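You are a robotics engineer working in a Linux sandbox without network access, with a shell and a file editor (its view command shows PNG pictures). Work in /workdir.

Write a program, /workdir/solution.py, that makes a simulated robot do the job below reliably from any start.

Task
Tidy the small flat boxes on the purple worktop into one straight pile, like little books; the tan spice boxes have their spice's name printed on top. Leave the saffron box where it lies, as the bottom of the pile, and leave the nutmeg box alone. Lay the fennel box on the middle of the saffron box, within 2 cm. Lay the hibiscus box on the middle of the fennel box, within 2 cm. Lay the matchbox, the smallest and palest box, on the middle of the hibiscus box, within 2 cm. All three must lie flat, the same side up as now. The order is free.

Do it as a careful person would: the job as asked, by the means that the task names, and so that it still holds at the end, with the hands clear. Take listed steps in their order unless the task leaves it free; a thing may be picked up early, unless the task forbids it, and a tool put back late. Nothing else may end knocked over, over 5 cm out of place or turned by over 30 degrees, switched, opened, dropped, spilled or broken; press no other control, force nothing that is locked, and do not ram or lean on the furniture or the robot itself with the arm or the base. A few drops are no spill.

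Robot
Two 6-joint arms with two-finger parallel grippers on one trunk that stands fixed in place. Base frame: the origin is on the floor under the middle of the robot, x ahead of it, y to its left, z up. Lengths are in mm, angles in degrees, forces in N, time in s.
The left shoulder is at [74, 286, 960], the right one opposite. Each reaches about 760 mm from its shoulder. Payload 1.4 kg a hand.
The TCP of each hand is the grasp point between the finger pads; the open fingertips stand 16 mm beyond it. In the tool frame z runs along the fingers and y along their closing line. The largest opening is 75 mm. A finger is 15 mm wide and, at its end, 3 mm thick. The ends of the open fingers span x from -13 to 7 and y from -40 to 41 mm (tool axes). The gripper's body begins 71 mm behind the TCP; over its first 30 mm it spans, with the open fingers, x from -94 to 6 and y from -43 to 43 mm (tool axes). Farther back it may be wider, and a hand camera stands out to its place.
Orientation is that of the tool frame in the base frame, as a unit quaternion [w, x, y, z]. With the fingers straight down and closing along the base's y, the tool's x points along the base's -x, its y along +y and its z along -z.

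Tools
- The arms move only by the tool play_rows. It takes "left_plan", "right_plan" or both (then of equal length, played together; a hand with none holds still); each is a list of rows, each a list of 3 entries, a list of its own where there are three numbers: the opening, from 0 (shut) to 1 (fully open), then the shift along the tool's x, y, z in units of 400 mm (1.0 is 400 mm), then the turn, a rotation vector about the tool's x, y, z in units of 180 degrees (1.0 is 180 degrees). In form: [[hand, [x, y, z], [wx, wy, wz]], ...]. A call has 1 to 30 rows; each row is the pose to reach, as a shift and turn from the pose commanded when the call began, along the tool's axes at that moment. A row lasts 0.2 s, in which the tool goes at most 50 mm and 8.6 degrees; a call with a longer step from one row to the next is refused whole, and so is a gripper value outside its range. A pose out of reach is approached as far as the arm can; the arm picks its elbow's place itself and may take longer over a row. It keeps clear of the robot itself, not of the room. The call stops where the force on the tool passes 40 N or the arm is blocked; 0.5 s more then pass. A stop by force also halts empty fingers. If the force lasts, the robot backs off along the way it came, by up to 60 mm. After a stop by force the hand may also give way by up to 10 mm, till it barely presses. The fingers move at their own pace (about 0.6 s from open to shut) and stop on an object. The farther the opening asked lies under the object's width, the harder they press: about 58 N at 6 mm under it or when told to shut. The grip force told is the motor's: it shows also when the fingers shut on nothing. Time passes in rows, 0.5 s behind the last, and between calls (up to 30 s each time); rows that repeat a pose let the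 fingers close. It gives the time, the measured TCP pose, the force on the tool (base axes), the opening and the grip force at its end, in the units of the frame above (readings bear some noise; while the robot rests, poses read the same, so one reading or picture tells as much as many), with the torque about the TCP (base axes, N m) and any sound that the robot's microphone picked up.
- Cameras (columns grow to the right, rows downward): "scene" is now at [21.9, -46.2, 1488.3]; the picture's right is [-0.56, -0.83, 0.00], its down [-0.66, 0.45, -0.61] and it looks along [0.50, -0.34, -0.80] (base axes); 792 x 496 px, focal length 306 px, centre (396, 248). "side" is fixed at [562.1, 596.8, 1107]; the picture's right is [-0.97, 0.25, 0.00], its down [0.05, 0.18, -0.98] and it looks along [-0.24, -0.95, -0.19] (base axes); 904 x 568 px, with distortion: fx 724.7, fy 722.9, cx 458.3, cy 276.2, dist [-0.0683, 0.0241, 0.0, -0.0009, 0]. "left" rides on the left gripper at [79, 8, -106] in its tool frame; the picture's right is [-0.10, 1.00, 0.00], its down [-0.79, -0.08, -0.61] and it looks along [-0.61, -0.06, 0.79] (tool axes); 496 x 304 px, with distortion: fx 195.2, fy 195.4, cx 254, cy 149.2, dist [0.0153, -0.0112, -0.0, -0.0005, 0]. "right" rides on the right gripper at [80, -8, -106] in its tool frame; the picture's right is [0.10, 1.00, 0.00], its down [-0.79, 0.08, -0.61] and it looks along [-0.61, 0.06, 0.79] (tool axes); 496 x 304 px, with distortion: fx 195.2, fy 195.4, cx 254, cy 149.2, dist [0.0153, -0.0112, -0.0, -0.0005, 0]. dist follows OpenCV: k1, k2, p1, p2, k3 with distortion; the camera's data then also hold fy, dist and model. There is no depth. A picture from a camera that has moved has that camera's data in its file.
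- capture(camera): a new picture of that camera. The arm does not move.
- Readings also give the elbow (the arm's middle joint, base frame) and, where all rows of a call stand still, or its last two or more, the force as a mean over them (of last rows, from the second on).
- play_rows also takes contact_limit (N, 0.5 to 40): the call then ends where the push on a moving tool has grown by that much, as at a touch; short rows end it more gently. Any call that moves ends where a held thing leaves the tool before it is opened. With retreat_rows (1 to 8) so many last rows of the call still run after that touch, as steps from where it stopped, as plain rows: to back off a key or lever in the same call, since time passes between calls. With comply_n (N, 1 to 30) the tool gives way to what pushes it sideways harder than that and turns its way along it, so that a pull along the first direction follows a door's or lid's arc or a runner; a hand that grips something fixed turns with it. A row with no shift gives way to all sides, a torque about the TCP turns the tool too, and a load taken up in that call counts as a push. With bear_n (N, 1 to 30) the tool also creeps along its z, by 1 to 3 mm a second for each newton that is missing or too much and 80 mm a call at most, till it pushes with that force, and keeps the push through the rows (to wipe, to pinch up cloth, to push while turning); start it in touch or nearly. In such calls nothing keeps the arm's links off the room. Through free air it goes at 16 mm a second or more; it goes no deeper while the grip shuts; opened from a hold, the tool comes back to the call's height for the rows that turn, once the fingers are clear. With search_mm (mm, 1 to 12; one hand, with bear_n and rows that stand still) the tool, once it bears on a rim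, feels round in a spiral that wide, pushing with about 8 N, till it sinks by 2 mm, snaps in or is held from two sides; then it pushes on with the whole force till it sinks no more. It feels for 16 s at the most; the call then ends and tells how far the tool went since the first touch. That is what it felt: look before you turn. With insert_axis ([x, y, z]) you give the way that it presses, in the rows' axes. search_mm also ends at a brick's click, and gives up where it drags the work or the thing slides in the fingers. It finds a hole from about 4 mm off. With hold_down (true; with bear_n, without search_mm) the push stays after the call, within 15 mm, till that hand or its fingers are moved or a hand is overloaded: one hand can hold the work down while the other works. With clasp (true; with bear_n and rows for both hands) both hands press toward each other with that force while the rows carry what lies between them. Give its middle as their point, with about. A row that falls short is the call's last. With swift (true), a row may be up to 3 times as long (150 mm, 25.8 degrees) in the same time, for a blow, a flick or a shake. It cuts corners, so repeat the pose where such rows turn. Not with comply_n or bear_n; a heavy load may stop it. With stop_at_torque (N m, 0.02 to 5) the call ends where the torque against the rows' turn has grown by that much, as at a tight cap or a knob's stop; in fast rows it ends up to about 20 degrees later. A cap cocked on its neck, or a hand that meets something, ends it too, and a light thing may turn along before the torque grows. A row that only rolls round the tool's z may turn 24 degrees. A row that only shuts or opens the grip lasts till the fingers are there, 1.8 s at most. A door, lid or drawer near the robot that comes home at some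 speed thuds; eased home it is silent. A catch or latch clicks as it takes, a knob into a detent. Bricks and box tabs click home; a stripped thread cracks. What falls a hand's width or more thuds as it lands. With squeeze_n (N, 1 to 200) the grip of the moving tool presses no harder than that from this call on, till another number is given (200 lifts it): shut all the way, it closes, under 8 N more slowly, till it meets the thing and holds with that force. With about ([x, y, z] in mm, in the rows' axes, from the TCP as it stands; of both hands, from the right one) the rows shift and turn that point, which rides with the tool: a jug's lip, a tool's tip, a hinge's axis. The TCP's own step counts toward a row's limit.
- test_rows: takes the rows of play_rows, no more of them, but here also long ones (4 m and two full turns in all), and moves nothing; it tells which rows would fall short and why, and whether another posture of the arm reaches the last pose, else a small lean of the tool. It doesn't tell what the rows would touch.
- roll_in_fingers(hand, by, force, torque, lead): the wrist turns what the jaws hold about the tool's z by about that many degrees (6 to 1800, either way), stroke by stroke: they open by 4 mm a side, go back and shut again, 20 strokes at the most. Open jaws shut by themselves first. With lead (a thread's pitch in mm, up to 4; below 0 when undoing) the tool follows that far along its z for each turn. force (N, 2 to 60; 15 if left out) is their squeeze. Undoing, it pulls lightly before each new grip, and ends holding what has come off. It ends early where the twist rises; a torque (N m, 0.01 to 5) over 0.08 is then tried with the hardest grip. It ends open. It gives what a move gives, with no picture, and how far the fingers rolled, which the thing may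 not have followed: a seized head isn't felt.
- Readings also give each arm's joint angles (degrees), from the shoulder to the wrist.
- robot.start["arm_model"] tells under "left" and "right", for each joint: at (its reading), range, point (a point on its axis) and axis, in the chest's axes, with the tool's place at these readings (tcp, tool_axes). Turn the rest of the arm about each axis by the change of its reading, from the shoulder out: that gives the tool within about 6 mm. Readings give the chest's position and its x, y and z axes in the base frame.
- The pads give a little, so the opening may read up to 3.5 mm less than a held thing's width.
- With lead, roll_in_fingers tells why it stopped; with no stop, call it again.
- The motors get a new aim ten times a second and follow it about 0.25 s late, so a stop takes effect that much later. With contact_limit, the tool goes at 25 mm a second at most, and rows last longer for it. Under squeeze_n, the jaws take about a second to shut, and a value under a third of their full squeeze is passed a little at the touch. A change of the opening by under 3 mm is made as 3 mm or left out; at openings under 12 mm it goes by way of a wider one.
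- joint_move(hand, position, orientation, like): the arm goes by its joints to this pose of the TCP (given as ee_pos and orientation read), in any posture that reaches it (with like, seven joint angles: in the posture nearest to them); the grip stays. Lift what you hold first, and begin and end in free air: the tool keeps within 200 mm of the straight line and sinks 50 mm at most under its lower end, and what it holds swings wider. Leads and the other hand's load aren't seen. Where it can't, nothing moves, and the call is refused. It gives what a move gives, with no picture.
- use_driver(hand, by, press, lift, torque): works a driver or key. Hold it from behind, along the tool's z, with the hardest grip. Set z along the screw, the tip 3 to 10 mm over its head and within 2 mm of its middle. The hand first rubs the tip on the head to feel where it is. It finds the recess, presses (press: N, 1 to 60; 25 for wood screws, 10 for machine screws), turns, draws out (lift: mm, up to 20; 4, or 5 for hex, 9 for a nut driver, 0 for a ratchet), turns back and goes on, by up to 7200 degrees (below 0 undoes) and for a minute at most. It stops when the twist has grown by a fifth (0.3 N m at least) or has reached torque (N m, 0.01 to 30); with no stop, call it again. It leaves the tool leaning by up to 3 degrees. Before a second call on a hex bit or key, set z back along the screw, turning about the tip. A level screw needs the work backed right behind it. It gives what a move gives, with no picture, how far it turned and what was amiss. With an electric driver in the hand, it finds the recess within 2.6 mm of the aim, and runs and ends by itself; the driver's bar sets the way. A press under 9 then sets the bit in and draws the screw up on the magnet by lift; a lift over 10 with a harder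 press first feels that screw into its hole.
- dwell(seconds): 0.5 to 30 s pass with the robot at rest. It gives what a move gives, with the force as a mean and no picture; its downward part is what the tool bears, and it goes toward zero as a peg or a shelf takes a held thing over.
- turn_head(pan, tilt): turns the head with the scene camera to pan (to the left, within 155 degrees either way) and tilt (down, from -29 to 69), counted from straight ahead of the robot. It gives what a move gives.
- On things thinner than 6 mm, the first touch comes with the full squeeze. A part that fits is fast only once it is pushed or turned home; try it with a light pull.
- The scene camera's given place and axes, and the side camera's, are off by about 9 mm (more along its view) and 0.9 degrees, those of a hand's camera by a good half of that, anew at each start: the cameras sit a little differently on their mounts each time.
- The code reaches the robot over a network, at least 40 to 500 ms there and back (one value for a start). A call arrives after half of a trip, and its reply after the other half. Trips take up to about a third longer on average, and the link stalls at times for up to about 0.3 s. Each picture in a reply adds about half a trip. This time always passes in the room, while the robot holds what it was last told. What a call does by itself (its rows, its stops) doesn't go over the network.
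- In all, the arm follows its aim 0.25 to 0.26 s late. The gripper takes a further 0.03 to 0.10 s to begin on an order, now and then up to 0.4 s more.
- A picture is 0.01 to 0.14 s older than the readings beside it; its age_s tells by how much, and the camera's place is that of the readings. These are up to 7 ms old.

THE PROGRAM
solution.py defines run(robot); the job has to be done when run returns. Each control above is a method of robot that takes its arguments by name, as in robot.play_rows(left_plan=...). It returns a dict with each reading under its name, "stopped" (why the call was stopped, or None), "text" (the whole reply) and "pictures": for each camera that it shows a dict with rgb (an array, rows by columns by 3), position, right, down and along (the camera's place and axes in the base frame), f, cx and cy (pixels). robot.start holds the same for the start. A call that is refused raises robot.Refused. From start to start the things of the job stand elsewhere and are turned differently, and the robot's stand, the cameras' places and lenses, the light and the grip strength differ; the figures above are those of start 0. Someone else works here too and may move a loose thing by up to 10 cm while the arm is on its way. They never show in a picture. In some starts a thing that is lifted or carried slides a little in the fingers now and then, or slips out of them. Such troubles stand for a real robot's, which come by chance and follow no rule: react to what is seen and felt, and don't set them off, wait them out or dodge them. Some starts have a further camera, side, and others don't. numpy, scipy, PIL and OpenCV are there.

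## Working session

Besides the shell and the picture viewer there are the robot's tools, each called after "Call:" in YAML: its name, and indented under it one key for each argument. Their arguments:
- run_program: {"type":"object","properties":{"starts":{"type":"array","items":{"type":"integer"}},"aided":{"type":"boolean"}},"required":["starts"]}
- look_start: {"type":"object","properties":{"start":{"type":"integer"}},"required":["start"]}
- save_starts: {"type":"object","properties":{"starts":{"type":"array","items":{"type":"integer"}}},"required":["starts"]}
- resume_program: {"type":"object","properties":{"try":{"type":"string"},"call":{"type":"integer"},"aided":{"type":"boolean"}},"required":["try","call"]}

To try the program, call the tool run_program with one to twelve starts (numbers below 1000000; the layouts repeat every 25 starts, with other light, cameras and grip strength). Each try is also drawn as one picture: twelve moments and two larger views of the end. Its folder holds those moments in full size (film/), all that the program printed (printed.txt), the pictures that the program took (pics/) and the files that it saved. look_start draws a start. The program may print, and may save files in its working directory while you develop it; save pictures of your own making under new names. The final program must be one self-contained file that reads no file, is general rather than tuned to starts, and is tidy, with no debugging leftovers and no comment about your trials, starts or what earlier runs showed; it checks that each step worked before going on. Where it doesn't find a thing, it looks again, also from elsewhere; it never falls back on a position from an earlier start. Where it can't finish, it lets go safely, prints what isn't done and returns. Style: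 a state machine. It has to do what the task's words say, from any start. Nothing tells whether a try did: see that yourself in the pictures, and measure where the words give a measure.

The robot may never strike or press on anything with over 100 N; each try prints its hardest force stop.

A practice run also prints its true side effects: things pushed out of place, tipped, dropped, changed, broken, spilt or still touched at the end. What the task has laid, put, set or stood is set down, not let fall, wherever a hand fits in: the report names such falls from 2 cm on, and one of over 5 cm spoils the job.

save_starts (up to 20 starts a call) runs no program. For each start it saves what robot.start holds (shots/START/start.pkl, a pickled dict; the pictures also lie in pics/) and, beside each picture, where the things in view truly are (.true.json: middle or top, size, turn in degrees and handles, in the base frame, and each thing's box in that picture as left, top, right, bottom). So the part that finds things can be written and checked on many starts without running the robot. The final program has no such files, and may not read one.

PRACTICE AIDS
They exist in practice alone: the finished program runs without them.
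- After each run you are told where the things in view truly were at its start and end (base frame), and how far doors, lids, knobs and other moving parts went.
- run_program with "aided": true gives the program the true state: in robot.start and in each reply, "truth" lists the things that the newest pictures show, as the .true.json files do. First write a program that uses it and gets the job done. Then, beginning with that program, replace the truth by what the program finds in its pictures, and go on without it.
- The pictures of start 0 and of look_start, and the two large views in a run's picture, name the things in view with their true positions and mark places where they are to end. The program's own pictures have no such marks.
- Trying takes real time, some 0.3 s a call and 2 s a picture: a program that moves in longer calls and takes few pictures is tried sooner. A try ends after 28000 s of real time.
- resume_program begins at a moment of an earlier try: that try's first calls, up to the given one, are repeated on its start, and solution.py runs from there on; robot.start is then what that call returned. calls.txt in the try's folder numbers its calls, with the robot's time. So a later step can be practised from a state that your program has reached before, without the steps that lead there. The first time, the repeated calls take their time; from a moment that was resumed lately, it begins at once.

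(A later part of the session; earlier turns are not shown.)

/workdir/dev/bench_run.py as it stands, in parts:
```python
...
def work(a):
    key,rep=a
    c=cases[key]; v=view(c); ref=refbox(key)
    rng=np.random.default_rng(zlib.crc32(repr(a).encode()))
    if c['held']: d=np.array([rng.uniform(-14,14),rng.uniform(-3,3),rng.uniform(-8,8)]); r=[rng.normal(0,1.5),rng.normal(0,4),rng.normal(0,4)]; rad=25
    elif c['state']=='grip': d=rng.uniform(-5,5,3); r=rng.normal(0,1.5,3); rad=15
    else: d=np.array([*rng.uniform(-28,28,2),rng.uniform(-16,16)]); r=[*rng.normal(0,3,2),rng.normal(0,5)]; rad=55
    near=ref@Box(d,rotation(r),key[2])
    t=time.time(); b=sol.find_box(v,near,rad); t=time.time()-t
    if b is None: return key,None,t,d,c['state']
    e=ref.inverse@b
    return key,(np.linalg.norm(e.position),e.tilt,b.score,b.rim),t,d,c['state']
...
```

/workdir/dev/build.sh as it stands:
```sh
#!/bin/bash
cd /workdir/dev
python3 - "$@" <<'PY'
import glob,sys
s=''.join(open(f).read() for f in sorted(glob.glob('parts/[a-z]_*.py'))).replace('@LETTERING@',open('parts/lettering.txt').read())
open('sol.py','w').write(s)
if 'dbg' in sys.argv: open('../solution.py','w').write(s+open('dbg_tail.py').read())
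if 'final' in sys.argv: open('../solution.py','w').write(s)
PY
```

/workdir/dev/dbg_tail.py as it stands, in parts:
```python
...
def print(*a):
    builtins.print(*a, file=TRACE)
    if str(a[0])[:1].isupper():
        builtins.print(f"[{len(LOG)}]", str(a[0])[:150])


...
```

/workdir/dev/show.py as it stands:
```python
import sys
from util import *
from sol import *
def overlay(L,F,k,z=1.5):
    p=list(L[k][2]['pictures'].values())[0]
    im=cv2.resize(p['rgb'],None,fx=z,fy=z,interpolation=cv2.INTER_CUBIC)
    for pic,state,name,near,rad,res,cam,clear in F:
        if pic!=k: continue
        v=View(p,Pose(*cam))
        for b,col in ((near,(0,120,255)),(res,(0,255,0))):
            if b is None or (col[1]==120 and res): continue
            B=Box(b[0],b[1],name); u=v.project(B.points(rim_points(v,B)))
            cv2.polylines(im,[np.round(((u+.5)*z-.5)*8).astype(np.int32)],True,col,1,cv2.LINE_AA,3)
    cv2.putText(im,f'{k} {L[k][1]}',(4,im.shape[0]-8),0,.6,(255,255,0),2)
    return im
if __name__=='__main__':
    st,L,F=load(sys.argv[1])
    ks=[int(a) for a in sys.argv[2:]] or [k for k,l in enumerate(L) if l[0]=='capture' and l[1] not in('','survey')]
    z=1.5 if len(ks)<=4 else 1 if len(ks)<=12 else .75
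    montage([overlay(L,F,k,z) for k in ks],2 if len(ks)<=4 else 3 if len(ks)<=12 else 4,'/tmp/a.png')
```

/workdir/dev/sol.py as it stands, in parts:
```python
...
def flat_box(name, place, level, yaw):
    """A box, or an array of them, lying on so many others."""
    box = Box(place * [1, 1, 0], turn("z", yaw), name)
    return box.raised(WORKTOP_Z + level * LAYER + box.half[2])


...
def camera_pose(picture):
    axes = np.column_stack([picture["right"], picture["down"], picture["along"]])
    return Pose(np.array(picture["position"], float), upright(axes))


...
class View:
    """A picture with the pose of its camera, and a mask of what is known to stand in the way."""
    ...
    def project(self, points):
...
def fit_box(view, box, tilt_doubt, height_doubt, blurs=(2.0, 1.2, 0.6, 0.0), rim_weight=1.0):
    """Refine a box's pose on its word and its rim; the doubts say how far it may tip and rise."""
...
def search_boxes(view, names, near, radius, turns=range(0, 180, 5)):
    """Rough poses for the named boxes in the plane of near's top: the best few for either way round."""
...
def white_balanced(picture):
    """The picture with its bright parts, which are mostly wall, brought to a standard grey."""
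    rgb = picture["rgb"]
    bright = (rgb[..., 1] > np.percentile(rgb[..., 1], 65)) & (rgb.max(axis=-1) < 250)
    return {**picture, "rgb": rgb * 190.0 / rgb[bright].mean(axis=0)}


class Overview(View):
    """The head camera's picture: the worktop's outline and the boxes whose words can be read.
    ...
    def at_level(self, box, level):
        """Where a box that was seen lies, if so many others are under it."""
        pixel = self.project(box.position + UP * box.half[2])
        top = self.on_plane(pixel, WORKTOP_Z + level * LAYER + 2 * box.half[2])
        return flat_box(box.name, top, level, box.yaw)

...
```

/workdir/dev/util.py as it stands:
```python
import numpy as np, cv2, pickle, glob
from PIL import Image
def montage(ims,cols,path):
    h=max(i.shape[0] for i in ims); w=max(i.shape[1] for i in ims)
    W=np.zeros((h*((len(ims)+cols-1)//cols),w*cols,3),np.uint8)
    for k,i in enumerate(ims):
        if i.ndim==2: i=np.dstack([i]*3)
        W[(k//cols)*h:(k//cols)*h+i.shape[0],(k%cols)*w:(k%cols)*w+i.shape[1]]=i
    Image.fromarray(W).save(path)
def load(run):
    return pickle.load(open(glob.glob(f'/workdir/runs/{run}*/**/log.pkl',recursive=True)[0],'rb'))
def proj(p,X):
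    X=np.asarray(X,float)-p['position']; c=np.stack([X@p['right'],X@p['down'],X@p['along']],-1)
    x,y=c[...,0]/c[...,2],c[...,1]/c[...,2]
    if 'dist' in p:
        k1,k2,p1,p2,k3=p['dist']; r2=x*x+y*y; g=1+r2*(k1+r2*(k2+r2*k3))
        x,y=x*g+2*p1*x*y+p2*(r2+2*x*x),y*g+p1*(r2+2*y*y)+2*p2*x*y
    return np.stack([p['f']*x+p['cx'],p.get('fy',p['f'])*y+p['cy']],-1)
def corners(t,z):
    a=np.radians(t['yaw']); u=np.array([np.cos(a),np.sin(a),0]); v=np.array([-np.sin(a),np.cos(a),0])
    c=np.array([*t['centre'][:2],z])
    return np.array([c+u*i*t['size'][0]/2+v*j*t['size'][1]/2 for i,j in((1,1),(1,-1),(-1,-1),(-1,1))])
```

```bash
cd /workdir/dev; cat bench.py | head -30; sed -e 's/c=cases\[key\]; v=view(c)/c=dict(cases[key]); import os; g=eval(os.environ["G"]); k=[k for k in c if isinstance(c[k],dict) and "rgb" in c[k]][0]; c[k]={**c[k],"rgb":np.clip(c[k]["rgb"]*np.array(g),0,255).astype(np.uint8)}; v=view(c)/' bench_run.py > bench_cast.py; for g in "(1,1,1)" "(0.85,0.76,0.68)" "(0.7,0.77,0.86)" ; do echo $g; G=$g python3 bench_cast.py 2 5; done
```

```text
import sys, pickle, time
from util import *
from sol import *
np.set_printoptions(precision=1,suppress=True,linewidth=200)
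cases=pickle.load(open('cases.pkl','rb'))
def view(c):
    v=View(c['p'],Pose(c['cam'][0],upright(c['cam'][1]))); v.clear=np.unpackbits(c['clear'])[:v.clear.size].reshape(v.clear.shape).astype(np.float32)
    return v
def draw(c,boxes,z=3,word=False):
    v=view(c); im=cv2.resize(c['p']['rgb'],None,fx=z,fy=z,interpolation=cv2.INTER_CUBIC)
    for B,col in zip(boxes,((0,255,0),(0,120,255),(255,0,0),(255,255,0))):
        if B is None: continue
        u=v.project(B.points(rim_points(v,B)))
        cv2.polylines(im,[np.round(((u+.5)*z-.5)*8).astype(np.int32)],True,col,1,cv2.LINE_AA,3)
        if word and col==(0,255,0):
            P=label_points(B,0.4); ink=word_ink(B.name,P[:,0],P[:,1],(.2,.2))
            for q in v.project(B.points(P[abs(ink-.5)<.2])): cv2.circle(im,tuple(np.round((q+.5)*z-.5).astype(int)),0,col,-1)
    m=np.clip(v.project(boxes[0].position[None])[0],[75,55],[496-75,304-55]).astype(int)
    return im[(m[1]-55)*z:(m[1]+55)*z,(m[0]-75)*z:(m[0]+75)*z]
def refbox(key): c=cases[key]; return Box(c['ref'][0],upright(c['ref'][1]),key[2],*c['ref'][2:])
if __name__=='__main__':
    keys=[('009_start14',37,'fennel box'),('009_start6',6,'fennel box'),('009_start6',98,'hibiscus box'),('009_start14',60,'fennel box'),('009_start6',124,'matchbox'),('009_start14',138,'matchbox')]
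    montage([draw(cases[k],[refbox(k)],4,True) for k in keys],3,'/tmp/a.png')
(1,1,1)
136 none 0 wrong 0 time 0.84
(0.85,0.76,0.68)
136 none 2 wrong 1 time 0.84
('009_start6', 61, 'fennel box') aim [-11.1  -0.8  -4.2] None ref 0.79 0.44
('009_start6', 164, 'matchbox') set_down [12.7 -1.6  0.5] None ref 0.89 0.80
('009_start14', 134, 'matchbox') lift [-6.7  1.7 -3.3] [4.03, 0.4, 0.88, 0.98] ref 0.88 1.00
(0.7,0.77,0.86)
136 none 1 wrong 0 time 0.85
('009_start6', 61, 'fennel box') aim [-11.1  -0.8  -4.2] None ref 0.79 0.44
```

```bash
cd /workdir/dev; ./build.sh dbg; cat force.py >> ../solution.py; echo 'RELAY=(); HIDE=(); BACK=(); DROP=PILE' >> ../solution.py; awk 'length>118' sol.py | head
```

```text
(no output)
```

Call:
run_program:
  starts: [80,150,153,156,158,160,162,164]
  aided: true

```text
start 80: the program ran to its end; ended at 179 s after 99 calls; force stops 0; side effects: none; picture: runs/022_start80/film.png
truly, at the start (base frame, mm): fennel box middle [547.0, -407.0, 833.0], turned -90.0 degrees; saffron box middle [534.0, -152.0, 833.0], turned -85.0 degrees; hibiscus box middle [379.0, -45.0, 833.0], turned -90.0 degrees; matchbox middle [453.0, -168.0, 832.0], turned 133.0 degrees
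truly, at the end (base frame, mm): fennel box middle [504.0, -187.0, 849.0], turned 94.0 degrees; saffron box middle [534.0, -152.0, 833.0], turned -85.0 degrees; hibiscus box middle [379.0, -45.0, 833.0], turned -90.0 degrees; matchbox middle [453.0, -168.0, 832.0], turned 133.0 degrees
truly, parts that move: oven knob turns from 0 (shut) to 210 (open) degrees: 0 at the start, 0 to 0 on the way, 0 at the end; cooker gas valve turns from 0 (shut) to 90 (open) degrees: 0 at the start, 0 to 0 on the way, 0 at the end
[32] AIM: forced drop in row 8 of 8
[65] The saffron box is not to be seen lying face up.
[94] The saffron box is not to be seen lying face up.
[99] Not done: the fennel box is not known to lie on the saffron box.
[99] Not done: the hibiscus box is not known to lie on the fennel box.
[99] Not done: the matchbox is not known to lie on the hibiscus box.
calls 99 clock 178.8 setbacks 1 detours 0

start 150: the program ran to its end; ended at 344 s after 182 calls; force stops 0; side effects: none; picture: runs/022_start150/film.png
truly, at the start (base frame, mm): fennel box middle [606.0, -332.0, 833.0], turned -90.0 degrees; saffron box middle [576.0, -67.0, 833.0], turned -2.0 degrees; hibiscus box middle [463.0, -3.0, 833.0], turned -90.0 degrees; matchbox middle [448.0, -164.0, 832.0], turned -15.0 degrees
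truly, at the end (base frame, mm): fennel box middle [577.0, -68.0, 849.0], turned 178.0 degrees; saffron box middle [576.0, -67.0, 833.0], turned -2.0 degrees; hibiscus box middle [587.0, -130.0, 833.0], turned 178.0 degrees; matchbox middle [448.0, -164.0, 832.0], turned -15.0 degrees; oven knob middle [372.0, 718.0, 734.0], turned to 0.0 degrees (shut 0.0, open 210.0)
truly, parts that move: oven knob turns from 0 (shut) to 210 (open) degrees: 0 at the start, 0 to 0 on the way, 0 at the end; middle corner cupboard door turns from 0 (shut) to 100 (open) degrees: 0 at the start, 0 to 0 on the way, 0 at the end
[8] APPROACH: the fennel box is not where it was seen
[17] APPROACH: the fennel box is not where it was seen
[26] APPROACH: the fennel box is not where it was seen
[37] APPROACH: the fennel box is not where it was seen
[46] APPROACH: the fennel box is not where it was seen
[55] APPROACH: the fennel box is not where it was seen
[75] CARRY: forced drop in row 19 of 23
[114] The fennel box lies 3 mm from the middle of the saffron box.
[130] AIM: forced drop in row 6 of 6
[136] The fennel box lies 3 mm from the middle of the saffron box.
[138] PUSH: no grip or push brings the hibiscus box nearer to the pile
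[144] The fennel box lies 3 mm from the middle of the saffron box.
[149] PUSH: no grip or push brings the hibiscus box nearer to the pile
[155] The fennel box lies 3 mm from the middle of the saffron box.
[157] PUSH: no grip or push brings the hibiscus box nearer to the pile
[164] The fennel box lies 3 mm from the middle of the saffron box.
[168] PUSH: no grip or push brings the hibiscus box nearer to the pile
[175] The fennel box lies 3 mm from the middle of the saffron box.
[177] PUSH: no grip or push brings the hibiscus box nearer to the pile
[182] Not done: the hibiscus box is not known to lie on the fennel box.
[182] Not done: the matchbox is not known to lie on the hibiscus box.
calls 182 clock 344.1 setbacks 13 detours 0

start 153: the program ran to its end; ended at 405 s after 231 calls; force stops 0; side effects: none; picture: runs/022_start153/film.png
truly, at the start (base frame, mm): fennel box middle [417.0, -196.0, 833.0], turned -90.0 degrees; saffron box middle [515.0, -132.0, 833.0], turned -153.0 degrees; hibiscus box middle [427.0, 89.0, 833.0], turned -90.0 degrees; matchbox middle [411.0, -27.0, 832.0], turned 65.0 degrees; nutmeg box middle [590.0, 22.0, 833.0], turned -90.0 degrees
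truly, at the end (base frame, mm): fennel box middle [515.0, -129.0, 849.0], turned 27.0 degrees; saffron box middle [516.0, -131.0, 833.0], turned -153.0 degrees; hibiscus box middle [514.0, -130.0, 865.0], turned -153.0 degrees; matchbox middle [514.0, -128.0, 880.0], turned 27.0 degrees; oven knob middle [272.0, 768.0, 734.0], turned to 0.0 degrees (shut 0.0, open 210.0)
truly, parts that move: oven knob turns from 0 (shut) to 210 (open) degrees: 0 at the start, 0 to 0 on the way, 0 at the end; cooker gas valve turns from 0 (shut) to 90 (open) degrees: 0 at the start, 0 to 0 on the way, 0 at the end; middle corner cupboard door turns from 0 (shut) to 100 (open) degrees: 0 at the start, 0 to 0 on the way, 0 at the end
[22] AIM: forced drop in row 6 of 7
[80] The fennel box lies 3 mm from the middle of the saffron box.
[98] CARRY: forced drop in row 11 of 13
[110] The fennel box lies 3 mm from the middle of the saffron box.
[146] The hibiscus box lies 0 mm from the middle of the fennel box.
[161] AIM: forced drop in row 3 of 5
[167] The hibiscus box lies 0 mm from the middle of the fennel box.
[173] GRIP: the matchbox is no longer where it was
[179] The hibiscus box lies 0 mm from the middle of the fennel box.
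[193] GRIP: the fingers do not get round the matchbox
[201] The hibiscus box lies 0 mm from the middle of the fennel box.
[231] The matchbox lies 2 mm from the middle of the hibiscus box.
[231] The pile is done.
calls 231 clock 405.0 setbacks 5 detours 0

start 156: the program ran to its end; ended at 461 s after 269 calls; force stops 0; side effects: none; picture: runs/022_start156/film.png
truly, at the start (base frame, mm): fennel box middle [600.0, -101.0, 833.0], turned -90.0 degrees; saffron box middle [569.0, 24.0, 833.0], turned 9.0 degrees; hibiscus box middle [522.0, 181.0, 833.0], turned -90.0 degrees; matchbox middle [432.0, 82.0, 832.0], turned 99.0 degrees; nutmeg box middle [679.0, 30.0, 833.0], turned -90.0 degrees
truly, at the end (base frame, mm): fennel box middle [577.0, 23.0, 849.0], turned -172.0 degrees; saffron box middle [570.0, 23.0, 833.0], turned 9.0 degrees; hibiscus box middle [575.0, 25.0, 865.0], turned 10.0 degrees; matchbox middle [552.0, 63.0, 843.0], turned -171.0 degrees
truly, parts that move: oven knob turns from 0 (shut) to 210 (open) degrees: 0 at the start, 0 to 0 on the way, 0 at the end; cooker gas valve turns from 0 (shut) to 90 (open) degrees: 0 at the start, 0 to 0 on the way, 0 at the end
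[31] AIM: forced drop in row 3 of 6
[75] The fennel box lies 7 mm from the middle of the saffron box.
[97] AIM: forced drop in row 5 of 6
[119] The fennel box lies 53 mm from the middle of the saffron box.
[119] The fennel box is laid anew.
[128] GRIP: the fennel box is no longer where it was
[134] The fennel box lies 7 mm from the middle of the saffron box.
[156] The fennel box lies 7 mm from the middle of the saffron box.
[191] The hibiscus box lies 3 mm from the middle of the fennel box.
[205] CARRY: forced drop in row 16 of 20
[236] The matchbox is not to be seen lying face up.
[264] The matchbox is not to be seen lying face up.
[269] Not done: the matchbox is not known to lie on the hibiscus box.
calls 269 clock 461.4 setbacks 4 detours 0

start 158: the program ran to its end; ended at 822 s after 414 calls; force stops 0; side effects: matchbox was dropped, not set down; picture: runs/022_start158/film.png
truly, at the start (base frame, mm): fennel box middle [589.0, -155.0, 833.0], turned -90.0 degrees; saffron box middle [560.0, 97.0, 833.0], turned 2.0 degrees; hibiscus box middle [446.0, 156.0, 833.0], turned -90.0 degrees; matchbox middle [401.0, 52.0, 832.0], turned -27.0 degrees
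truly, at the end (base frame, mm): fennel box middle [562.0, 99.0, 849.0], turned -178.0 degrees; saffron box middle [561.0, 97.0, 833.0], turned 2.0 degrees; hibiscus box middle [562.0, 99.0, 865.0], turned 2.0 degrees; matchbox middle [466.0, 135.0, 832.0], turned 165.0 degrees
truly, parts that move: oven knob turns from 0 (shut) to 210 (open) degrees: 0 at the start, 0 to 0 on the way, 0 at the end; middle corner cupboard door turns from 0 (shut) to 100 (open) degrees: 0 at the start, 0 to 0 on the way, 0 at the end; cooker gas valve turns from 0 (shut) to 90 (open) degrees: 0 at the start, 0 to 0 on the way, 0 at the end
[62] AIM: forced drop in row 5 of 7
[99] The fennel box lies 3 mm from the middle of the saffron box.
[117] AIM: forced drop in row 5 of 7
[123] The fennel box lies 3 mm from the middle of the saffron box.
[156] The hibiscus box lies 3 mm from the middle of the fennel box.
[178] CARRY: forced drop in row 13 of 15
[198] The hibiscus box lies 3 mm from the middle of the fennel box.
[200] APPROACH: the matchbox is not where it was seen
[215] The hibiscus box lies 3 mm from the middle of the fennel box.
[219] APPROACH: the matchbox is not where it was seen
[240] The hibiscus box lies 4 mm from the middle of the fennel box.
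[243] APPROACH: the matchbox is not where it was seen
[266] The hibiscus box lies 3 mm from the middle of the fennel box.
[268] APPROACH: the matchbox is not where it was seen
[290] The hibiscus box lies 3 mm from the middle of the fennel box.
[292] APPROACH: the matchbox is not where it was seen
[307] The hibiscus box lies 3 mm from the middle of the fennel box.
[310] APPROACH: the matchbox is not where it was seen
[331] The hibiscus box lies 3 mm from the middle of the fennel box.
[333] APPROACH: the matchbox is not where it was seen
[355] The hibiscus box lies 3 mm from the middle of the fennel box.
[358] APPROACH: the matchbox is not where it was seen
[380] The hibiscus box lies 3 mm from the middle of the fennel box.
[383] APPROACH: the matchbox is not where it was seen
[406] The hibiscus box lies 3 mm from the middle of the fennel box.
[408] APPROACH: the matchbox is not where it was seen
[414] Not done: the matchbox is not known to lie on the hibiscus box.
calls 414 clock 821.8 setbacks 13 detours 1

start 160: the program ran to its end; ended at 249 s after 140 calls; force stops 0; side effects: none; picture: runs/022_start160/film.png
truly, at the start (base frame, mm): fennel box middle [550.0, -272.0, 833.0], turned -90.0 degrees; saffron box middle [587.0, -111.0, 833.0], turned 92.0 degrees; hibiscus box middle [463.0, -17.0, 833.0], turned -90.0 degrees; matchbox middle [428.0, -292.0, 832.0], turned 162.0 degrees; nutmeg box middle [690.0, -146.0, 833.0], turned -90.0 degrees
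truly, at the end (base frame, mm): fennel box middle [587.0, -110.0, 849.0], turned 90.0 degrees; saffron box middle [587.0, -111.0, 833.0], turned 92.0 degrees; hibiscus box middle [537.0, -127.0, 851.0], turned -90.0 degrees; matchbox middle [428.0, -292.0, 832.0], turned 162.0 degrees; oven knob middle [372.0, 668.0, 734.0], turned to 0.0 degrees (shut 0.0, open 210.0); front right burner knob middle [372.0, 755.0, 734.0], turned to 0.0 degrees (shut 0.0, open 160.0)
truly, parts that move: oven knob turns from 0 (shut) to 210 (open) degrees: 0 at the start, 0 to 0 on the way, 0 at the end; front right burner knob turns from 0 (shut) to 160 (open) degrees: 0 at the start, 0 to 0 on the way, 0 at the end; cooker gas valve turns from 0 (shut) to 90 (open) degrees: 0 at the start, 0 to 0 on the way, 0 at the end; middle corner cupboard door turns from 0 (shut) to 100 (open) degrees: 0 at the start, 0 to 0 on the way, 0 at the end
[22] CARRY: forced drop in row 5 of 10
[59] The fennel box lies 5 mm from the middle of the saffron box.
[74] AIM: forced drop in row 7 of 7
[106] The hibiscus box is not to be seen lying face up.
[135] The hibiscus box is not to be seen lying face up.
[140] Not done: the hibiscus box is not known to lie on the fennel box.
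[140] Not done: the matchbox is not known to lie on the hibiscus box.
calls 140 clock 249.4 setbacks 2 detours 0

start 162: the program ran to its end; ended at 630 s after 407 calls; force stops 0; side effects: none; picture: runs/022_start162/film.png
truly, at the start (base frame, mm): fennel box middle [461.0, -193.0, 833.0], turned -90.0 degrees; saffron box middle [610.0, -289.0, 833.0], turned -117.0 degrees; hibiscus box middle [516.0, 27.0, 833.0], turned -90.0 degrees; matchbox middle [404.0, -90.0, 832.0], turned 66.0 degrees; nutmeg box middle [640.0, -183.0, 833.0], turned -90.0 degrees
truly, at the end (base frame, mm): fennel box middle [611.0, -284.0, 849.0], turned -120.0 degrees; saffron box middle [612.0, -287.0, 833.0], turned -116.0 degrees; hibiscus box middle [607.0, -286.0, 865.0], turned -123.0 degrees; matchbox middle [605.0, -286.0, 880.0], turned 57.0 degrees; oven knob middle [322.0, 668.0, 734.0], turned to 0.0 degrees (shut 0.0, open 210.0); front right burner knob middle [322.0, 755.0, 734.0], turned to 0.0 degrees (shut 0.0, open 160.0)
truly, parts that move: oven knob turns from 0 (shut) to 210 (open) degrees: 0 at the start, 0 to 0 on the way, 0 at the end; front right burner knob turns from 0 (shut) to 160 (open) degrees: 0 at the start, 0 to 0 on the way, 0 at the end; middle corner cupboard door turns from 0 (shut) to 100 (open) degrees: 0 at the start, 0 to 0 on the way, 0 at the end; cooker gas valve turns from 0 (shut) to 90 (open) degrees: 0 at the start, 0 to 0 on the way, 0 at the end
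[22] AIM: forced drop in row 4 of 7
[61] The fennel box lies 3 mm from the middle of the saffron box.
[79] CARRY: forced drop in row 12 of 21
[85] The fennel box lies 3 mm from the middle of the saffron box.
[95] GRIP: the fingers do not get round the hibiscus box
[101] The fennel box lies 3 mm from the middle of the saffron box.
[111] GRIP: the fingers do not get round the hibiscus box
[118] The fennel box lies 3 mm from the middle of the saffron box.
[130] GRIP: the fingers do not get round the hibiscus box
[137] The fennel box lies 3 mm from the middle of the saffron box.
[145] GRIP: the fingers do not get round the hibiscus box
[151] The fennel box lies 3 mm from the middle of the saffron box.
[161] GRIP: the fingers do not get round the hibiscus box
[168] The fennel box lies 3 mm from the middle of the saffron box.
[197] The hibiscus box lies 7 mm from the middle of the fennel box.
[212] AIM: forced drop in row 4 of 5
[242] The hibiscus box lies 7 mm from the middle of the fennel box.
[242] The hibiscus box is laid anew.
[261] LIFT: the right arm was stopped: stopped in row 3 (right hand): the held thing left the tool; the commanded pose is now the measured one
[267] The hibiscus box lies 8 mm from the middle of the fennel box.
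[286] CARRY: the hibiscus box is not where it was seen
[306] The fennel box lies 3 mm from the middle of the saffron box.
[344] The hibiscus box lies 6 mm from the middle of the fennel box.
[363] CARRY: the right arm was stopped: stopped in row 6 (right hand): the held thing left the tool; the commanded pose is now the measured one
[369] The hibiscus box lies 7 mm from the middle of the fennel box.
[407] The matchbox lies 0 mm from the middle of the hibiscus box.
[407] The pile is done.
calls 407 clock 630.2 setbacks 11 detours 0

start 164: the program ran to its end; ended at 486 s after 293 calls; force stops 0; side effects: none; picture: runs/022_start164/film.png
truly, at the start (base frame, mm): fennel box middle [430.0, -310.0, 833.0], turned -90.0 degrees; saffron box middle [516.0, 69.0, 833.0], turned -10.0 degrees; hibiscus box middle [508.0, 164.0, 833.0], turned -90.0 degrees; matchbox middle [512.0, -100.0, 832.0], turned -152.0 degrees; nutmeg box middle [640.0, -43.0, 833.0], turned -90.0 degrees
truly, at the end (base frame, mm): fennel box middle [518.0, 67.0, 849.0], turned -10.0 degrees; saffron box middle [516.0, 68.0, 833.0], turned -9.0 degrees; hibiscus box middle [516.0, 63.0, 865.0], turned -10.0 degrees; matchbox middle [518.0, 63.0, 880.0], turned 173.0 degrees; oven knob middle [322.0, 718.0, 734.0], turned to 0.0 degrees (shut 0.0, open 210.0)
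truly, parts that move: oven knob turns from 0 (shut) to 210 (open) degrees: 0 at the start, 0 to 0 on the way, 0 at the end; cooker gas valve turns from 0 (shut) to 90 (open) degrees: 0 at the start, 0 to 0 on the way, 0 at the end; front right burner knob turns from 0 (shut) to 160 (open) degrees: 0 at the start, 0 to 0 on the way, 0 at the end; middle corner cupboard door turns from 0 (shut) to 100 (open) degrees: 0 at the start, 0 to 0 on the way, 0 at the end
[21] AIM: forced drop in row 3 of 4
[53] The fennel box is not to be seen lying face up.
[95] GRIP: the fingers do not get round the fennel box
[151] The fennel box lies 2 mm from the middle of the saffron box.
[165] CARRY: forced drop in row 6 of 18
[171] The fennel box lies 2 mm from the middle of the saffron box.
[199] The hibiscus box lies 4 mm from the middle of the fennel box.
[235] The hibiscus box lies 4 mm from the middle of the fennel box.
[255] AIM: forced drop in row 5 of 6
[261] The hibiscus box lies 4 mm from the middle of the fennel box.
[293] The matchbox lies 4 mm from the middle of the hibiscus box.
[293] The pile is done.
calls 293 clock 485.8 setbacks 4 detours 1
```

```bash
cd /workdir/dev; head -42 ../runs/022_start150/trace.txt | cut -c1-190; python3 show.py 022_start150 7 16 25 36 45 54
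```

```text
== survey t=0
      3 t5 l n19 hand [249.8 439.1 999.8] [29.9 -0.3  0.7] lag [-0.2 -0.9 -0.2] [ 0.4  0.6 -0.1] m [  8.5 141.5] w 75.0 F [1.5, 0.8, 0.4] 
      4 t7 r n 6 hand [ 248.9 -441.8 1000. ] [-29.9  -0.3   0.2] lag [-1.1 -1.8  0. ] [0.3 0.2 0.1] m [  7.  148.6] w 75.0 F [2.7, -4.2, 1.8] 
   fennel box [ 568.  -314.5  833. ] -90.6 0.9
   hibiscus box [435.7   6.5 833. ] -90.7 0.79
   matchbox [ 418.8 -151.2  832. ] -15.3 0.85
   nutmeg box [651.8 -81.8 833. ] -91.1 0.86
   saffron box [543.4 -56.9 833. ] -3.2 0.74
== choose t=8.1
  PLAN fennel box right cost 7.5 w 60.0 pick [ 566.9 -307.8  846.9] [-84.6  25.    2. ] in box [-6.7 -1.2 13.9] [ 6. 25.  2.] -> saffron box [543.4 -56.9 849. ] -3
== approach t=8.1
      7 t15 r n16 hand [ 568.9 -306.2  909. ] [-84.6  24.9   3.2] lag [ 0.9 -0.2  7.1] [ 0.5 -1.   0.1] m [ 4.3 61.5] w 75.0 F [8.2, 1.0, 2.7] 
      find fenn pic 7 score 0.98 rim 1.00 in tool [ 4.5 36.2 77.7] vs expected [16.5 41.4  4.6] yaw 0.9 tilt 3.2
      corr [-38.1  14.7  -2.1] [ 2.3  2.2 -1. ] hand [ 528.9 -291.9  906. ] [-85.7  22.4   0.8] mount [ 0.4  6.1 -3.5]
APPROACH: the fennel box is not where it was seen
== recover t=14.8
      9 t16 r n 1 hand [ 530.  -291.2  905.5] [-85.6  22.4   0.8] lag [0.1 0.1 5.7] [ 0.5 -0.7  0.1] m [ 6.4 61.5] w 75.0 F [1.3, -0.7, 2.1] 
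     10 t17 r n 3 hand [ 530.4 -292.3  921.5] [-85.8  22.7   2.3] lag [ 5.8 -0.7 -7.7] [ 0.3 -0.5 -0. ] m [ 4.8 61.5] w 75.0 F [-9.3, -1.2, -4.5] 
     11 t19 r n 3 hand [ 522.9 -291.2  936.4] [-85.6  22.7   2.6] lag [ 4.7 -0.4 -6.3] [ 0.  -0.3  0.1] m [ 4.9 61.6] w 75.0 F [5.3, 0.1, 0.7] 
     12 t19 r n 1 hand [ 522.9 -291.1  936.5] [-85.6  22.7   2.6] lag [ 4.7 -0.3 -6.2] [ 0.  -0.3  0.1] m [ 4.9 61.7] w 75.0 F [4.9, -1.0, -0.2] 
== survey t=19.4
     13 t23 r n15 hand [ 247.1 -441.2 1005.7] [-30.1  -0.1  -0.3] lag [ 1.8 -1.5 -0.5] [-0.2 -0.1 -0. ] m [ 8.3 63.7] w 75.0 F [4.0, -2.0, 2.3] 
   fennel box [ 568.  -314.4  833. ] -90.6 0.91
   hibiscus box [435.7   6.5 833. ] -90.7 0.79
   matchbox [ 418.8 -151.2  832. ] -15.4 0.85
   nutmeg box [651.8 -81.7 833. ] -91.0 0.86
   saffron box [543.3 -56.9 833. ] -3.2 0.75
== choose t=24.1
  PLAN fennel box right cost 6.1 w 60.0 pick [ 567.2 -321.2  845.7] [83.4 25.   0. ] in box [ 6.7 -0.7 12.7] [174.  25.   0.] -> saffron box [543.3 -56.9 849. ] -3
== approach t=24.1
     16 t33 r n25 hand [ 570.2 -323.6  908.7] [83.  24.8 -1.6] lag [ 4.7 -4.   7.5] [-0.5 -1.7 -0.4] m [ 4.6 57.2] w 75.0 F [4.3, -1.5, 0.8] 
      find fenn pic 16 score 0.99 rim 1.00 in tool [ 34.1 -33.9  68.5] vs expected [14.6 36.9  0.5] yaw 0.1 tilt 0.7
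      corr [-37.6  15.2  -0.9] [ 2.2  1.6 -1. ] hand [ 531.7 -307.5  908.1] [82.8 24.7 -2.2] mount [ 0.1  6.1 -2.8]
APPROACH: the fennel box is not where it was seen
== recover t=32.6
     18 t34 r n 1 hand [ 532.4 -308.4  907.5] [82.9 24.7 -2.3] lag [ 4.5 -4.   7.2] [-0.5 -1.7 -0.4] m [ 6.7 57.2] w 75.0 F [-0.7, -0.4, 0.8] 
     19 t35 r n 3 hand [ 529.  -307.4  916.7] [82.9 24.8 -2.5] lag [  6.4  -3.4 -11.1] [-0.3 -0.2 -0.3] m [ 5.4 57.2] w 75.0 F [-1.3, -0.1, -3.3] 
     20 t36 r n 4 hand [ 524.1 -306.3  938.5] [82.9 24.8 -3.9] lag [ 4.  -1.9 -7.6] [-0.2  0.2 -0.3] m [ 5.5 57.2] w 75.0 F [0.1, 0.2, -2.4] 
     21 t37 r n 1 hand [ 524.2 -306.2  938.5] [82.9 24.8 -3.9] lag [ 4.1 -1.8 -7.6] [-0.2  0.2 -0.3] m [ 5.8 57.2] w 75.0 F [-0.9, -0.1, -2.2] 
== survey t=37.3
     22 t42 r n23 hand [ 247.9 -438.1 1005.6] [-29.3   0.2   0.5] lag [ 2.   0.1 -2. ] [ 0.1 -0.2  0.5] m [ 7.4 58.1] w 75.0 F [4.5, -1.7, 2.9] 
   fennel box [ 568.  -314.4  833. ] -90.6 0.91
```

View /tmp/a.png

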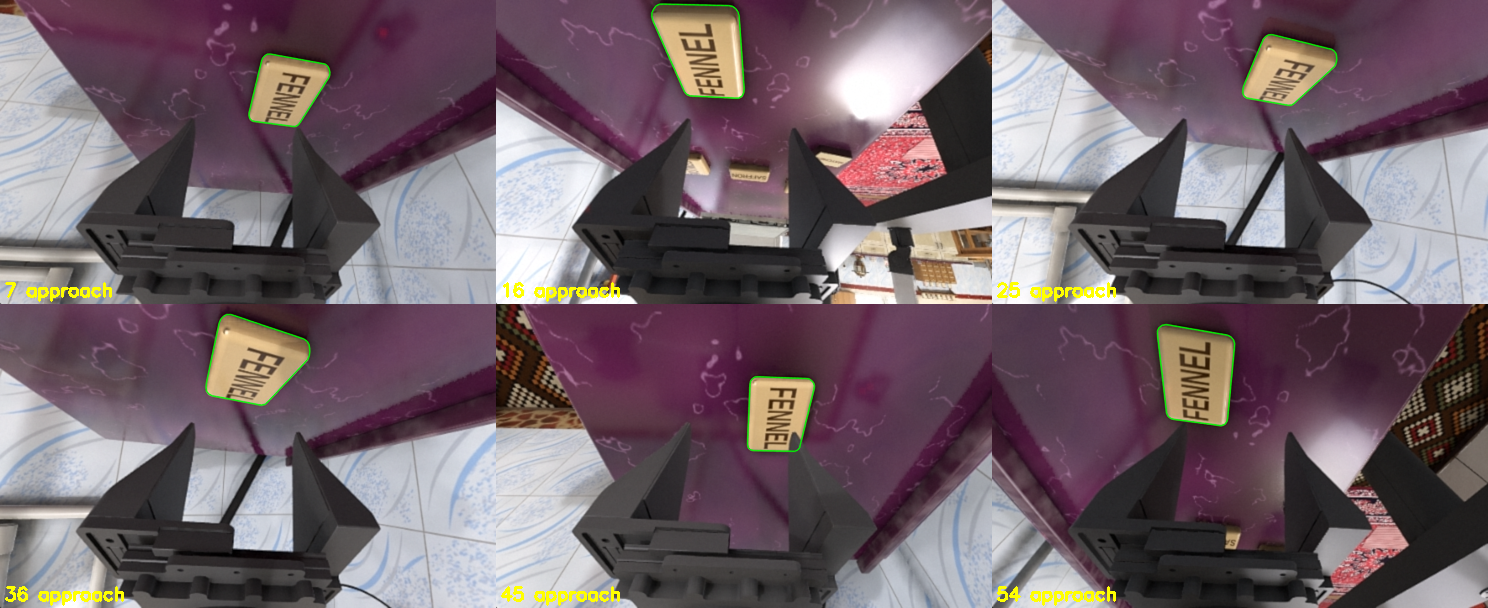

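```bash
cd /workdir/dev; cat > hv2.py <<'E'
import sys
from util import *
from sol import *
ims=[]
for a in sys.argv[1:]:
    r,k,n=a.split(':'); st,L,F=load(r); k=int(k); T={}
    while not (L[k][0]=='capture' and L[k][1]=='survey'): k+=1
    for l in L[:k+1]:
        for t in l[2].get('truth',[]) or []: T[t['name']]=t
    t=[t for m,t in T.items() if m.startswith(n)][0]; p=L[k][2]['pictures']['scene']
    o=View(p,camera_pose(p)); c=o.project(np.array(t['centre'])).astype(int)
    print(a,k,t['centre'],t['yaw'],t['tilt'])
    im=np.pad(np.clip(white_balanced(p)['rgb'],0,255).astype(np.uint8),((60,60),(60,60),(0,0)))[c[1]+20:c[1]+100,c[0]+10:c[0]+110]
    ims.append(cv2.resize(im,None,fx=4,fy=4,interpolation=cv2.INTER_CUBIC))
montage(ims,4,'/tmp/a.png')
E
python3 hv2.py 022_start80:33:fen 022_start156:98:hib 022_start156:206:mat 022_start158:179:mat 022_start160:75:hib 022_start162:80:hib 022_start164:22:fen 022_start150:131:hib; grep -B3 -A3 "forced drop in row 13" ../runs/022_start158/trace.txt | cut -c1-150; grep -E "TRUTH match|find matc" ../runs/022_start158/trace.txt | sed -n 4,16p | cut -c1-170;  grep -B14 -m1 "do not get round" ../runs/022_start162/trace.txt | cut -c1-170; python3 - <<'E'
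import pickle,numpy as np
D=pickle.load(open('head_all0.pkl','rb'))+pickle.load(open('head_all1.pkl','rb'))
R={}
for run,k,n,s,r,e,t in D: R.setdefault(run.split('_')[1],[]).append(np.hypot(*e))
print(np.sort([round(np.percentile(v,80)) for v in R.values()]))
E
```

```text
022_start80:33:fen 38 [504.0, -187.0, 849.0] 94.0 3
022_start156:98:hib 102 [589.0, 84.0, 848.0] 8.0 34
022_start156:206:mat 210 [552.0, 63.0, 843.0] -171.0 90
022_start158:179:mat 183 [466.0, 135.0, 832.0] 165.0 180
022_start160:75:hib 79 [537.0, -127.0, 851.0] -90.0 41
022_start162:80:hib 84 [565.0, -71.0, 833.0] -101.0 0
022_start164:22:fen 26 [536.0, 18.0, 843.0] -10.0 21
022_start150:131:hib 135 [587.0, -130.0, 833.0] 178.0 0
    176 t300 l n 2 hand [396.1  48.4 872.7] [ 61.6 -29.9   1.8] lag [-2.8 -0.4 -9.9] [ 0.8  1.7 -0.1] m [44.4 79.2] w 52.3 F [-0.3, 1.2, -3.3] 
      find matc pic 176 score 0.91 rim 0.86 in tool [-0.1  0.3 12.6] vs expected [-0.3 -1.6  0.4] yaw 0.7 tilt 1.6
== carry t=300.4
CARRY: forced drop in row 13 of 15
== recover t=304.6
    179 t308 l n 1 hand [543.3 146.3 920.5] [ 91.  -29.9  -2.8] lag [ 1.1  0.3 -2.9] [-0.   0.2  0.3] m [27.5 51.7] w 0.0 F [0.0, 0.0, 0.3] 
    180 t309 l n 2 hand [541.7 145.9 932.4] [ 90.9 -29.9  -2.4] lag [-0.5 -0.1 -5.5] [0.  0.7 0.3] m [22.5 51.7] w 0.0 F [-10.6, 0.6, -3.0] 
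      find matc pic 165 score 0.94 rim 0.99 in tool [-8.8  4.4 33.2] vs expected [-1.8 -0.7 -1. ] yaw -0.7 tilt 0.8
      find matc pic 167 score 0.96 rim 0.99 in tool [-7.1  0.5 27.3] vs expected [ 0.   0.3 -0. ] yaw 0.2 tilt 1.1
      find matc pic 169 score 0.96 rim 0.99 in tool [-3.7  0.3 19.3] vs expected [-0.1  1.2 -1. ] yaw 0.0 tilt 1.2
      find matc pic 171 score 0.96 rim 0.99 in tool [-0.4 -1.7 12.8] vs expected [0.  0.8 0.1] yaw 0.1 tilt 0.4
      find matc pic 176 score 0.91 rim 0.86 in tool [-0.1  0.3 12.6] vs expected [-0.3 -1.6  0.4] yaw 0.7 tilt 1.6
      find matc pic 191 NONE r=170
      find matc pic 193 NONE r=170
      find matc pic 195 NONE r=170
      find matc pic 197 score 0.88 rim 0.23 in tool [  29.3 -163.5  116.9] vs expected [ -99.6 -130.4   -0.4] yaw -80.0 tilt 3.4
      find matc pic 199 NONE r=55
      find matc pic 214 score 0.93 rim 0.39 in tool [-61.1  67.9 232. ] vs expected [-114.8   31.2  -65.1] yaw -35.4 tilt 6.1
      find matc pic 218 NONE r=55
      find matc pic 233 NONE r=170
      corr [-1.   4.4 -6. ] [-2.4 -0.9  2.4] hand [563.9 -78.4 898.3] [-90.4 -29.3  -1.6] mount [  4.9   6.2 -11. ]
  PLAN hibiscus box right cost 10.9 w 60.0 pick [565.7 -81.1 845.7] [-91.2 -25.    0. ] in box [12.7  1.1 12.7] [  9. -25.   0.] -> fennel box [ 614.2 -289.5  865. ] -118
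== grip t=133.0
     88 t135 r n 1 hand [562.5 -77.  898. ] [-90.4 -29.3  -1.7] lag [ 0.4 -1.   6. ] [0.1 0.  0.4] m [15.8 23.7] w 75.1 F [7.6, 0.5, 1.0] 
     89 t136 r n 2 hand [565.8 -79.9 881.1] [-91.3 -25.8  -0.1] lag [0.6 0.1 6.4] [0.9 0.1 0.2] m [17.5 21.8] w 75.1 F [8.6, 0.6, 0.2] 
     90 t137 r n 4 hand [564.7 -80.4 866.6] [-91.3 -24.9   0.2] lag [-0.4  0.8  7.4] [ 0.8 -0.1  0.1] m [19.7 21.9] w 75.1 F [1.3, -0.8, 0.1] 
      find hibi pic 90 score 0.99 rim 1.00 in tool [-2.   0.4 37.5] vs expected [-0.8  0.  -1. ] yaw -0.1 tilt 0.2
      corr [-1.1  3.6 -5.1] [-2.3 -0.8  2.5] hand [566.1 -82.4 867.9] [-91.2 -25.    0.1] mount [  4.9   6.2 -11. ]
     92 t139 r n 5 hand [566.  -79.6 852.7] [-91.1 -25.2   0.9] lag [ 1.4  1.1 14.8] [ 0.9 -1.1  0.1] m [22.5 22. ] w 75.1 F [3.9, 1.0, 1.1] 
      find hibi pic 92 score 0.99 rim 1.00 in tool [ 2.1 -1.4 23.5] vs expected [ 0.1 -0.  -0.5] yaw 0.1 tilt 0.1
      corr [-1.1  3.7 -4.6] [-2.3 -0.9  2.4] hand [567.7 -80.3 853.4] [-91.2 -25.2   1.1] mount [  4.9   6.2 -11. ]
     94 t141 r n 2 hand [565.  -79.4 849.2] [-91.1 -25.1   0.5] lag [ 2.4  1.9 18.5] [ 1.  -1.6  0.1] m [25.4 22.1] w 75.1 F [-5.3, -1.2, 1.1] 
      find hibi pic 94 score 0.99 rim 1.00 in tool [ 3.6 -0.5 20.6] vs expected [ 0.2 -0.2 -0.6] yaw 0.0 tilt 0.1
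      corr [-0.8  3.9 -4. ] [-2.3 -1.   2.4] hand [567.  -80.3 850.1] [-91.2 -25.    0.6] mount [  4.9   6.2 -11. ]
GRIP: the fingers do not get round the hibiscus box
[ 3  5  5  5  5  6  6  6  6  6  7  7  8  8  8  8  8  9  9 10 10 10 10 10
 10 10 11 11 12 12 12 13 14 14 14 14 15 15 16 16 16 16 17 18 19 19 19 19
 20 20 21 21 22 23 23 24 25 25 25 27 30]
```

View /tmp/a.png

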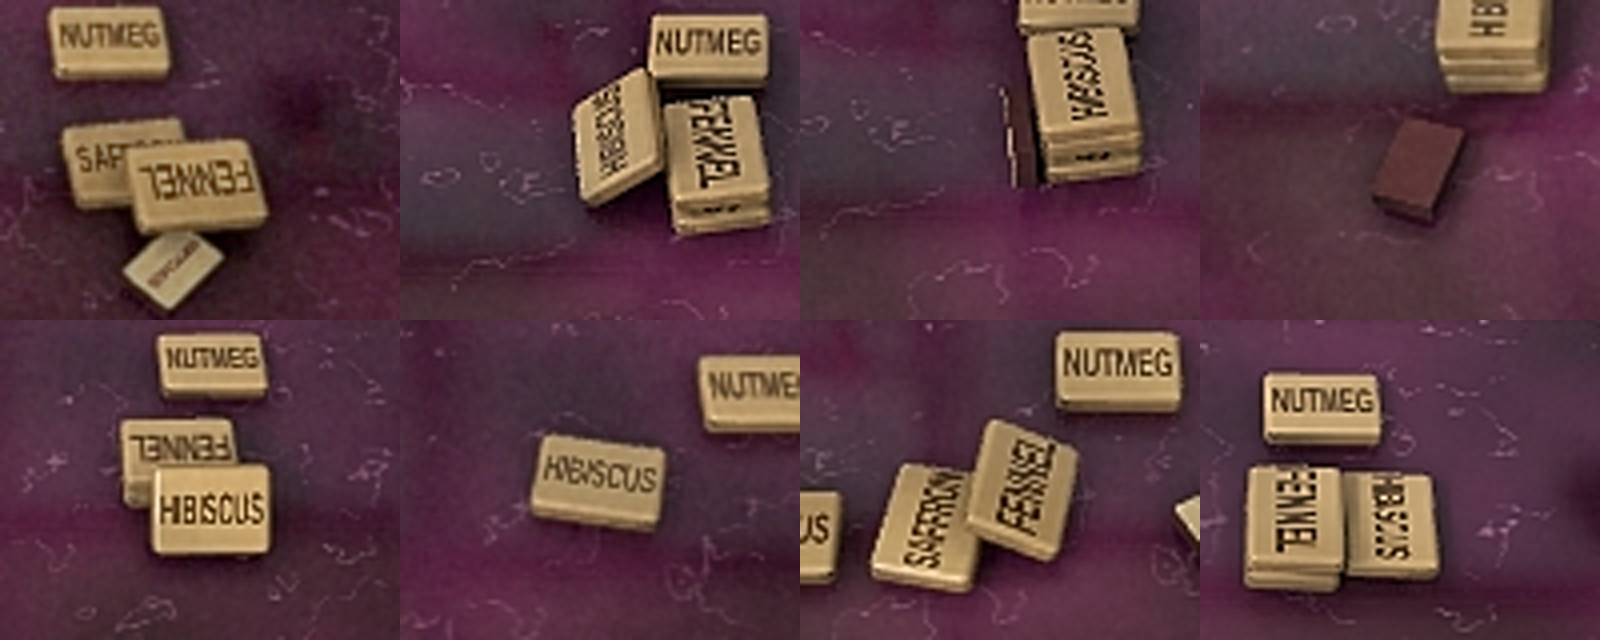

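```bash
cd /workdir/dev; grep -B5 "do not get round" ../runs/022_start162/trace.txt ../runs/022_start153/trace.txt ../runs/022_start164/trace.txt -h | grep -v "^--" | grep -E "hand|GRIP" | grep -v corr | cut -c1-150; grep "PLAN hib" ../runs/022_start162/trace.txt | sed -n '4~2p' | head -6 | cut -c1-150; cat > /tmp/t3.py <<'E'
import sys; sys.path.insert(0,'/workdir/dev')
from util import *
from sol import *
np.set_printoptions(precision=1,suppress=True,linewidth=200)
for r,k,n in [('022_start156',102,'hibiscus box'),('022_start160',79,'hibiscus box'),('022_start164',26,'fennel box'),('009_start1',184,'fennel box'),('009_start1',184,'hibiscus box'),('018_start89',55,'fennel box'),('018_start80',62,'fennel box')]:
    st,L,F=load(r); T={}
    for l in L[:k+1]:
        for t in l[2].get('truth',[]) or []: T[t['name']]=t
    t=T[n]; p=L[k][2]['pictures']['scene']; o=Overview(p,False)
    near=flat_box(n,np.array(t['centre']),0,0); print(r,n,t['centre'],t['yaw'],t['tilt'])
    for rough in search_boxes(o,[n],near,50):
        a=fit_box(o,rough,0.05,0.05,blurs=(0.8,0.4,0.0),rim_weight=.05)
        b=fit_box(o,o.at_level(rough,0.7),20,0.05,blurs=(1.2,0.8,0.8,0.4,0.0),rim_weight=.3)
        if max(a.score,b.score)>.5: print('   ',f'flat {a.score:.2f} {a.rim:.2f}  free {b.score:.2f} {b.rim:.2f}',b.position,round(b.yaw),round(b.tilt))
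E
python3 /tmp/t3.py
```

```text
     94 t141 r n 2 hand [565.  -79.4 849.2] [-91.1 -25.1   0.5] lag [ 2.4  1.9 18.5] [ 1.  -1.6  0.1] m [25.4 22.1] w 75.1 F [-5.3, -1.2, 1.1] 
GRIP: the fingers do not get round the hibiscus box
    110 t167 r n 5 hand [570.7 -76.  859.2] [79.8 41.1 -1.3] lag [ 1.7  2.4 20. ] [ 0.9 -1.6  0.3] m [ 36.2 127.1] w 75.1 F [2.7, 0.9, 2.3] 
GRIP: the fingers do not get round the hibiscus box
    129 t195 r n 1 hand [566.4 -80.2 848.5] [-90.9 -30.5   0.3] lag [ 1.5  2.4 15.2] [ 0.7 -1.1  0.1] m [29.9 24.8] w 75.1 F [-8.5, 0.5, 0.0] 
GRIP: the fingers do not get round the hibiscus box
    144 t220 r n 1 hand [567.9 -76.1 875.6] [80.4 40.9 -1. ] lag [-1.2  2.3 15.9] [ 0.8 -1.2  0.3] m [ 33.4 126.8] w 75.1 F [-11.0, -1.2, -1.0] 
GRIP: the fingers do not get round the hibiscus box
    160 t246 r n 4 hand [570.9 -58.7 856.2] [76.8 40.9 -0.6] lag [ 0.6  2.  16. ] [ 0.6 -0.9  0.3] m [ 37.7 139.1] w 75.1 F [1.9, 0.9, 1.5] 
GRIP: the fingers do not get round the hibiscus box
    192 t341 r n 3 hand [ 577.9 -172.3  856.1] [126.8 -11.   -1.3] lag [ 2.9 -1.1 19.1] [-0.5 -2.2 -0.1] m [23.  19.8] w 68.0 F [-10.8, -5.1, 1.6] 
GRIP: the fingers do not get round the matchbox
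     94 t179 l n 1 hand [524.4  29.8 850.9] [-15.7  31.8  25.9] lag [-0.8  5.2 15.9] [ 1.1 -0.3 -0.3] m [ 27.  215.1] w 74.9 F [-6.5, 5.4, 2.9] 
GRIP: the fingers do not get round the fennel box
  PLAN hibiscus box right cost 10.9 w 60.0 pick [565.7 -81.1 845.7] [-91.2 -25.    0. ] in box [12.7  1.1 12.7] [  9. -25.   0.] -> fennel box [ 614.2
  PLAN hibiscus box right cost 9.7 w 60.0 pick [565.  -78.6 844.8] [79.8 40.   0. ] in box [10.3 -0.  11.8] [180.  40.   0.] -> fennel box [ 614.1 -28
  PLAN hibiscus box right cost 15.0 w 60.0 pick [565.7 -82.3 845.5] [-91.1 -30.    0. ] in box [13.9  1.3 12.5] [  9. -30.   0.] -> fennel box [ 614.1
  PLAN hibiscus box right cost 13.7 w 60.0 pick [565.1 -78.6 844.8] [79.9 40.   0. ] in box [10.3  0.  11.8] [180.  40.   0.] -> fennel box [ 614.1 -2
  PLAN hibiscus box right cost 17.3 w 60.0 pick [567.7 -60.7 844.8] [76.9 40.   0. ] in box [-7.7 -0.5 11.8] [177.  40.   0.] -> fennel box [ 614.1 -2
  PLAN hibiscus box right cost 18.3 w 60.0 pick [563.5 -88.9 845.4] [-94.3 -10.    0. ] in box [20.8  0.3 12.4] [  6. -10.   0.] -> fennel box [ 614.1
022_start156 hibiscus box [589.0, 84.0, 848.0] 8.0 34
    flat 0.62 0.21  free 0.87 0.81 [615.1  75.9 844.2] 8 33
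    flat 0.55 0.21  free 0.67 0.88 [614.6  76.5 844.2] -172 35
022_start160 hibiscus box [537.0, -127.0, 851.0] -90.0 41
    flat 0.59 0.57  free 0.46 0.89 [ 519.2 -131.5  844.2] -92 14
    flat 0.51 0.78  free 0.50 0.81 [ 566.1 -114.3  844.2] -89 2
    flat 0.51 0.78  free 0.48 0.81 [ 566.3 -114.3  844.2] 91 2
022_start164 fennel box [536.0, 18.0, 843.0] -10.0 21
    flat 0.72 0.30  free 0.84 0.86 [530.4   8.6 844.2] -11 21
    flat 0.50 0.41  free 0.61 0.86 [530.7   9.  844.2] 169 21
009_start1 fennel box [592.0, 244.0, 845.0] -2.0 26
    flat 0.33 0.14  free 0.62 0.78 [593.8 248.6 844.2] 179 26
009_start1 hibiscus box [540.0, 297.0, 842.0] -3.0 19
    flat 0.48 0.20  free 0.87 0.88 [538.1 300.2 844.2] -3 18
    flat 0.48 0.21  free 0.87 0.88 [538.1 300.1 844.2] -3 18
018_start89 fennel box [575.0, 154.0, 842.0] -10.0 11
    flat 0.61 0.65  free 0.64 0.93 [588.3 180.6 844.2] 171 10
    flat 0.55 0.61  free 0.84 0.93 [587.8 180.4 844.2] -9 10
018_start80 fennel box [492.0, -213.0, 844.0] 94.0 14
    flat 0.64 0.65  free 0.88 0.80 [ 475.  -205.2  844.2] 95 14
    flat 0.57 0.61  free 0.64 0.79 [ 474.8 -205.1  844.2] -86 13
    flat 0.34 0.28  free 0.56 0.36 [ 511.3 -167.6  844.2] -78 6
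```

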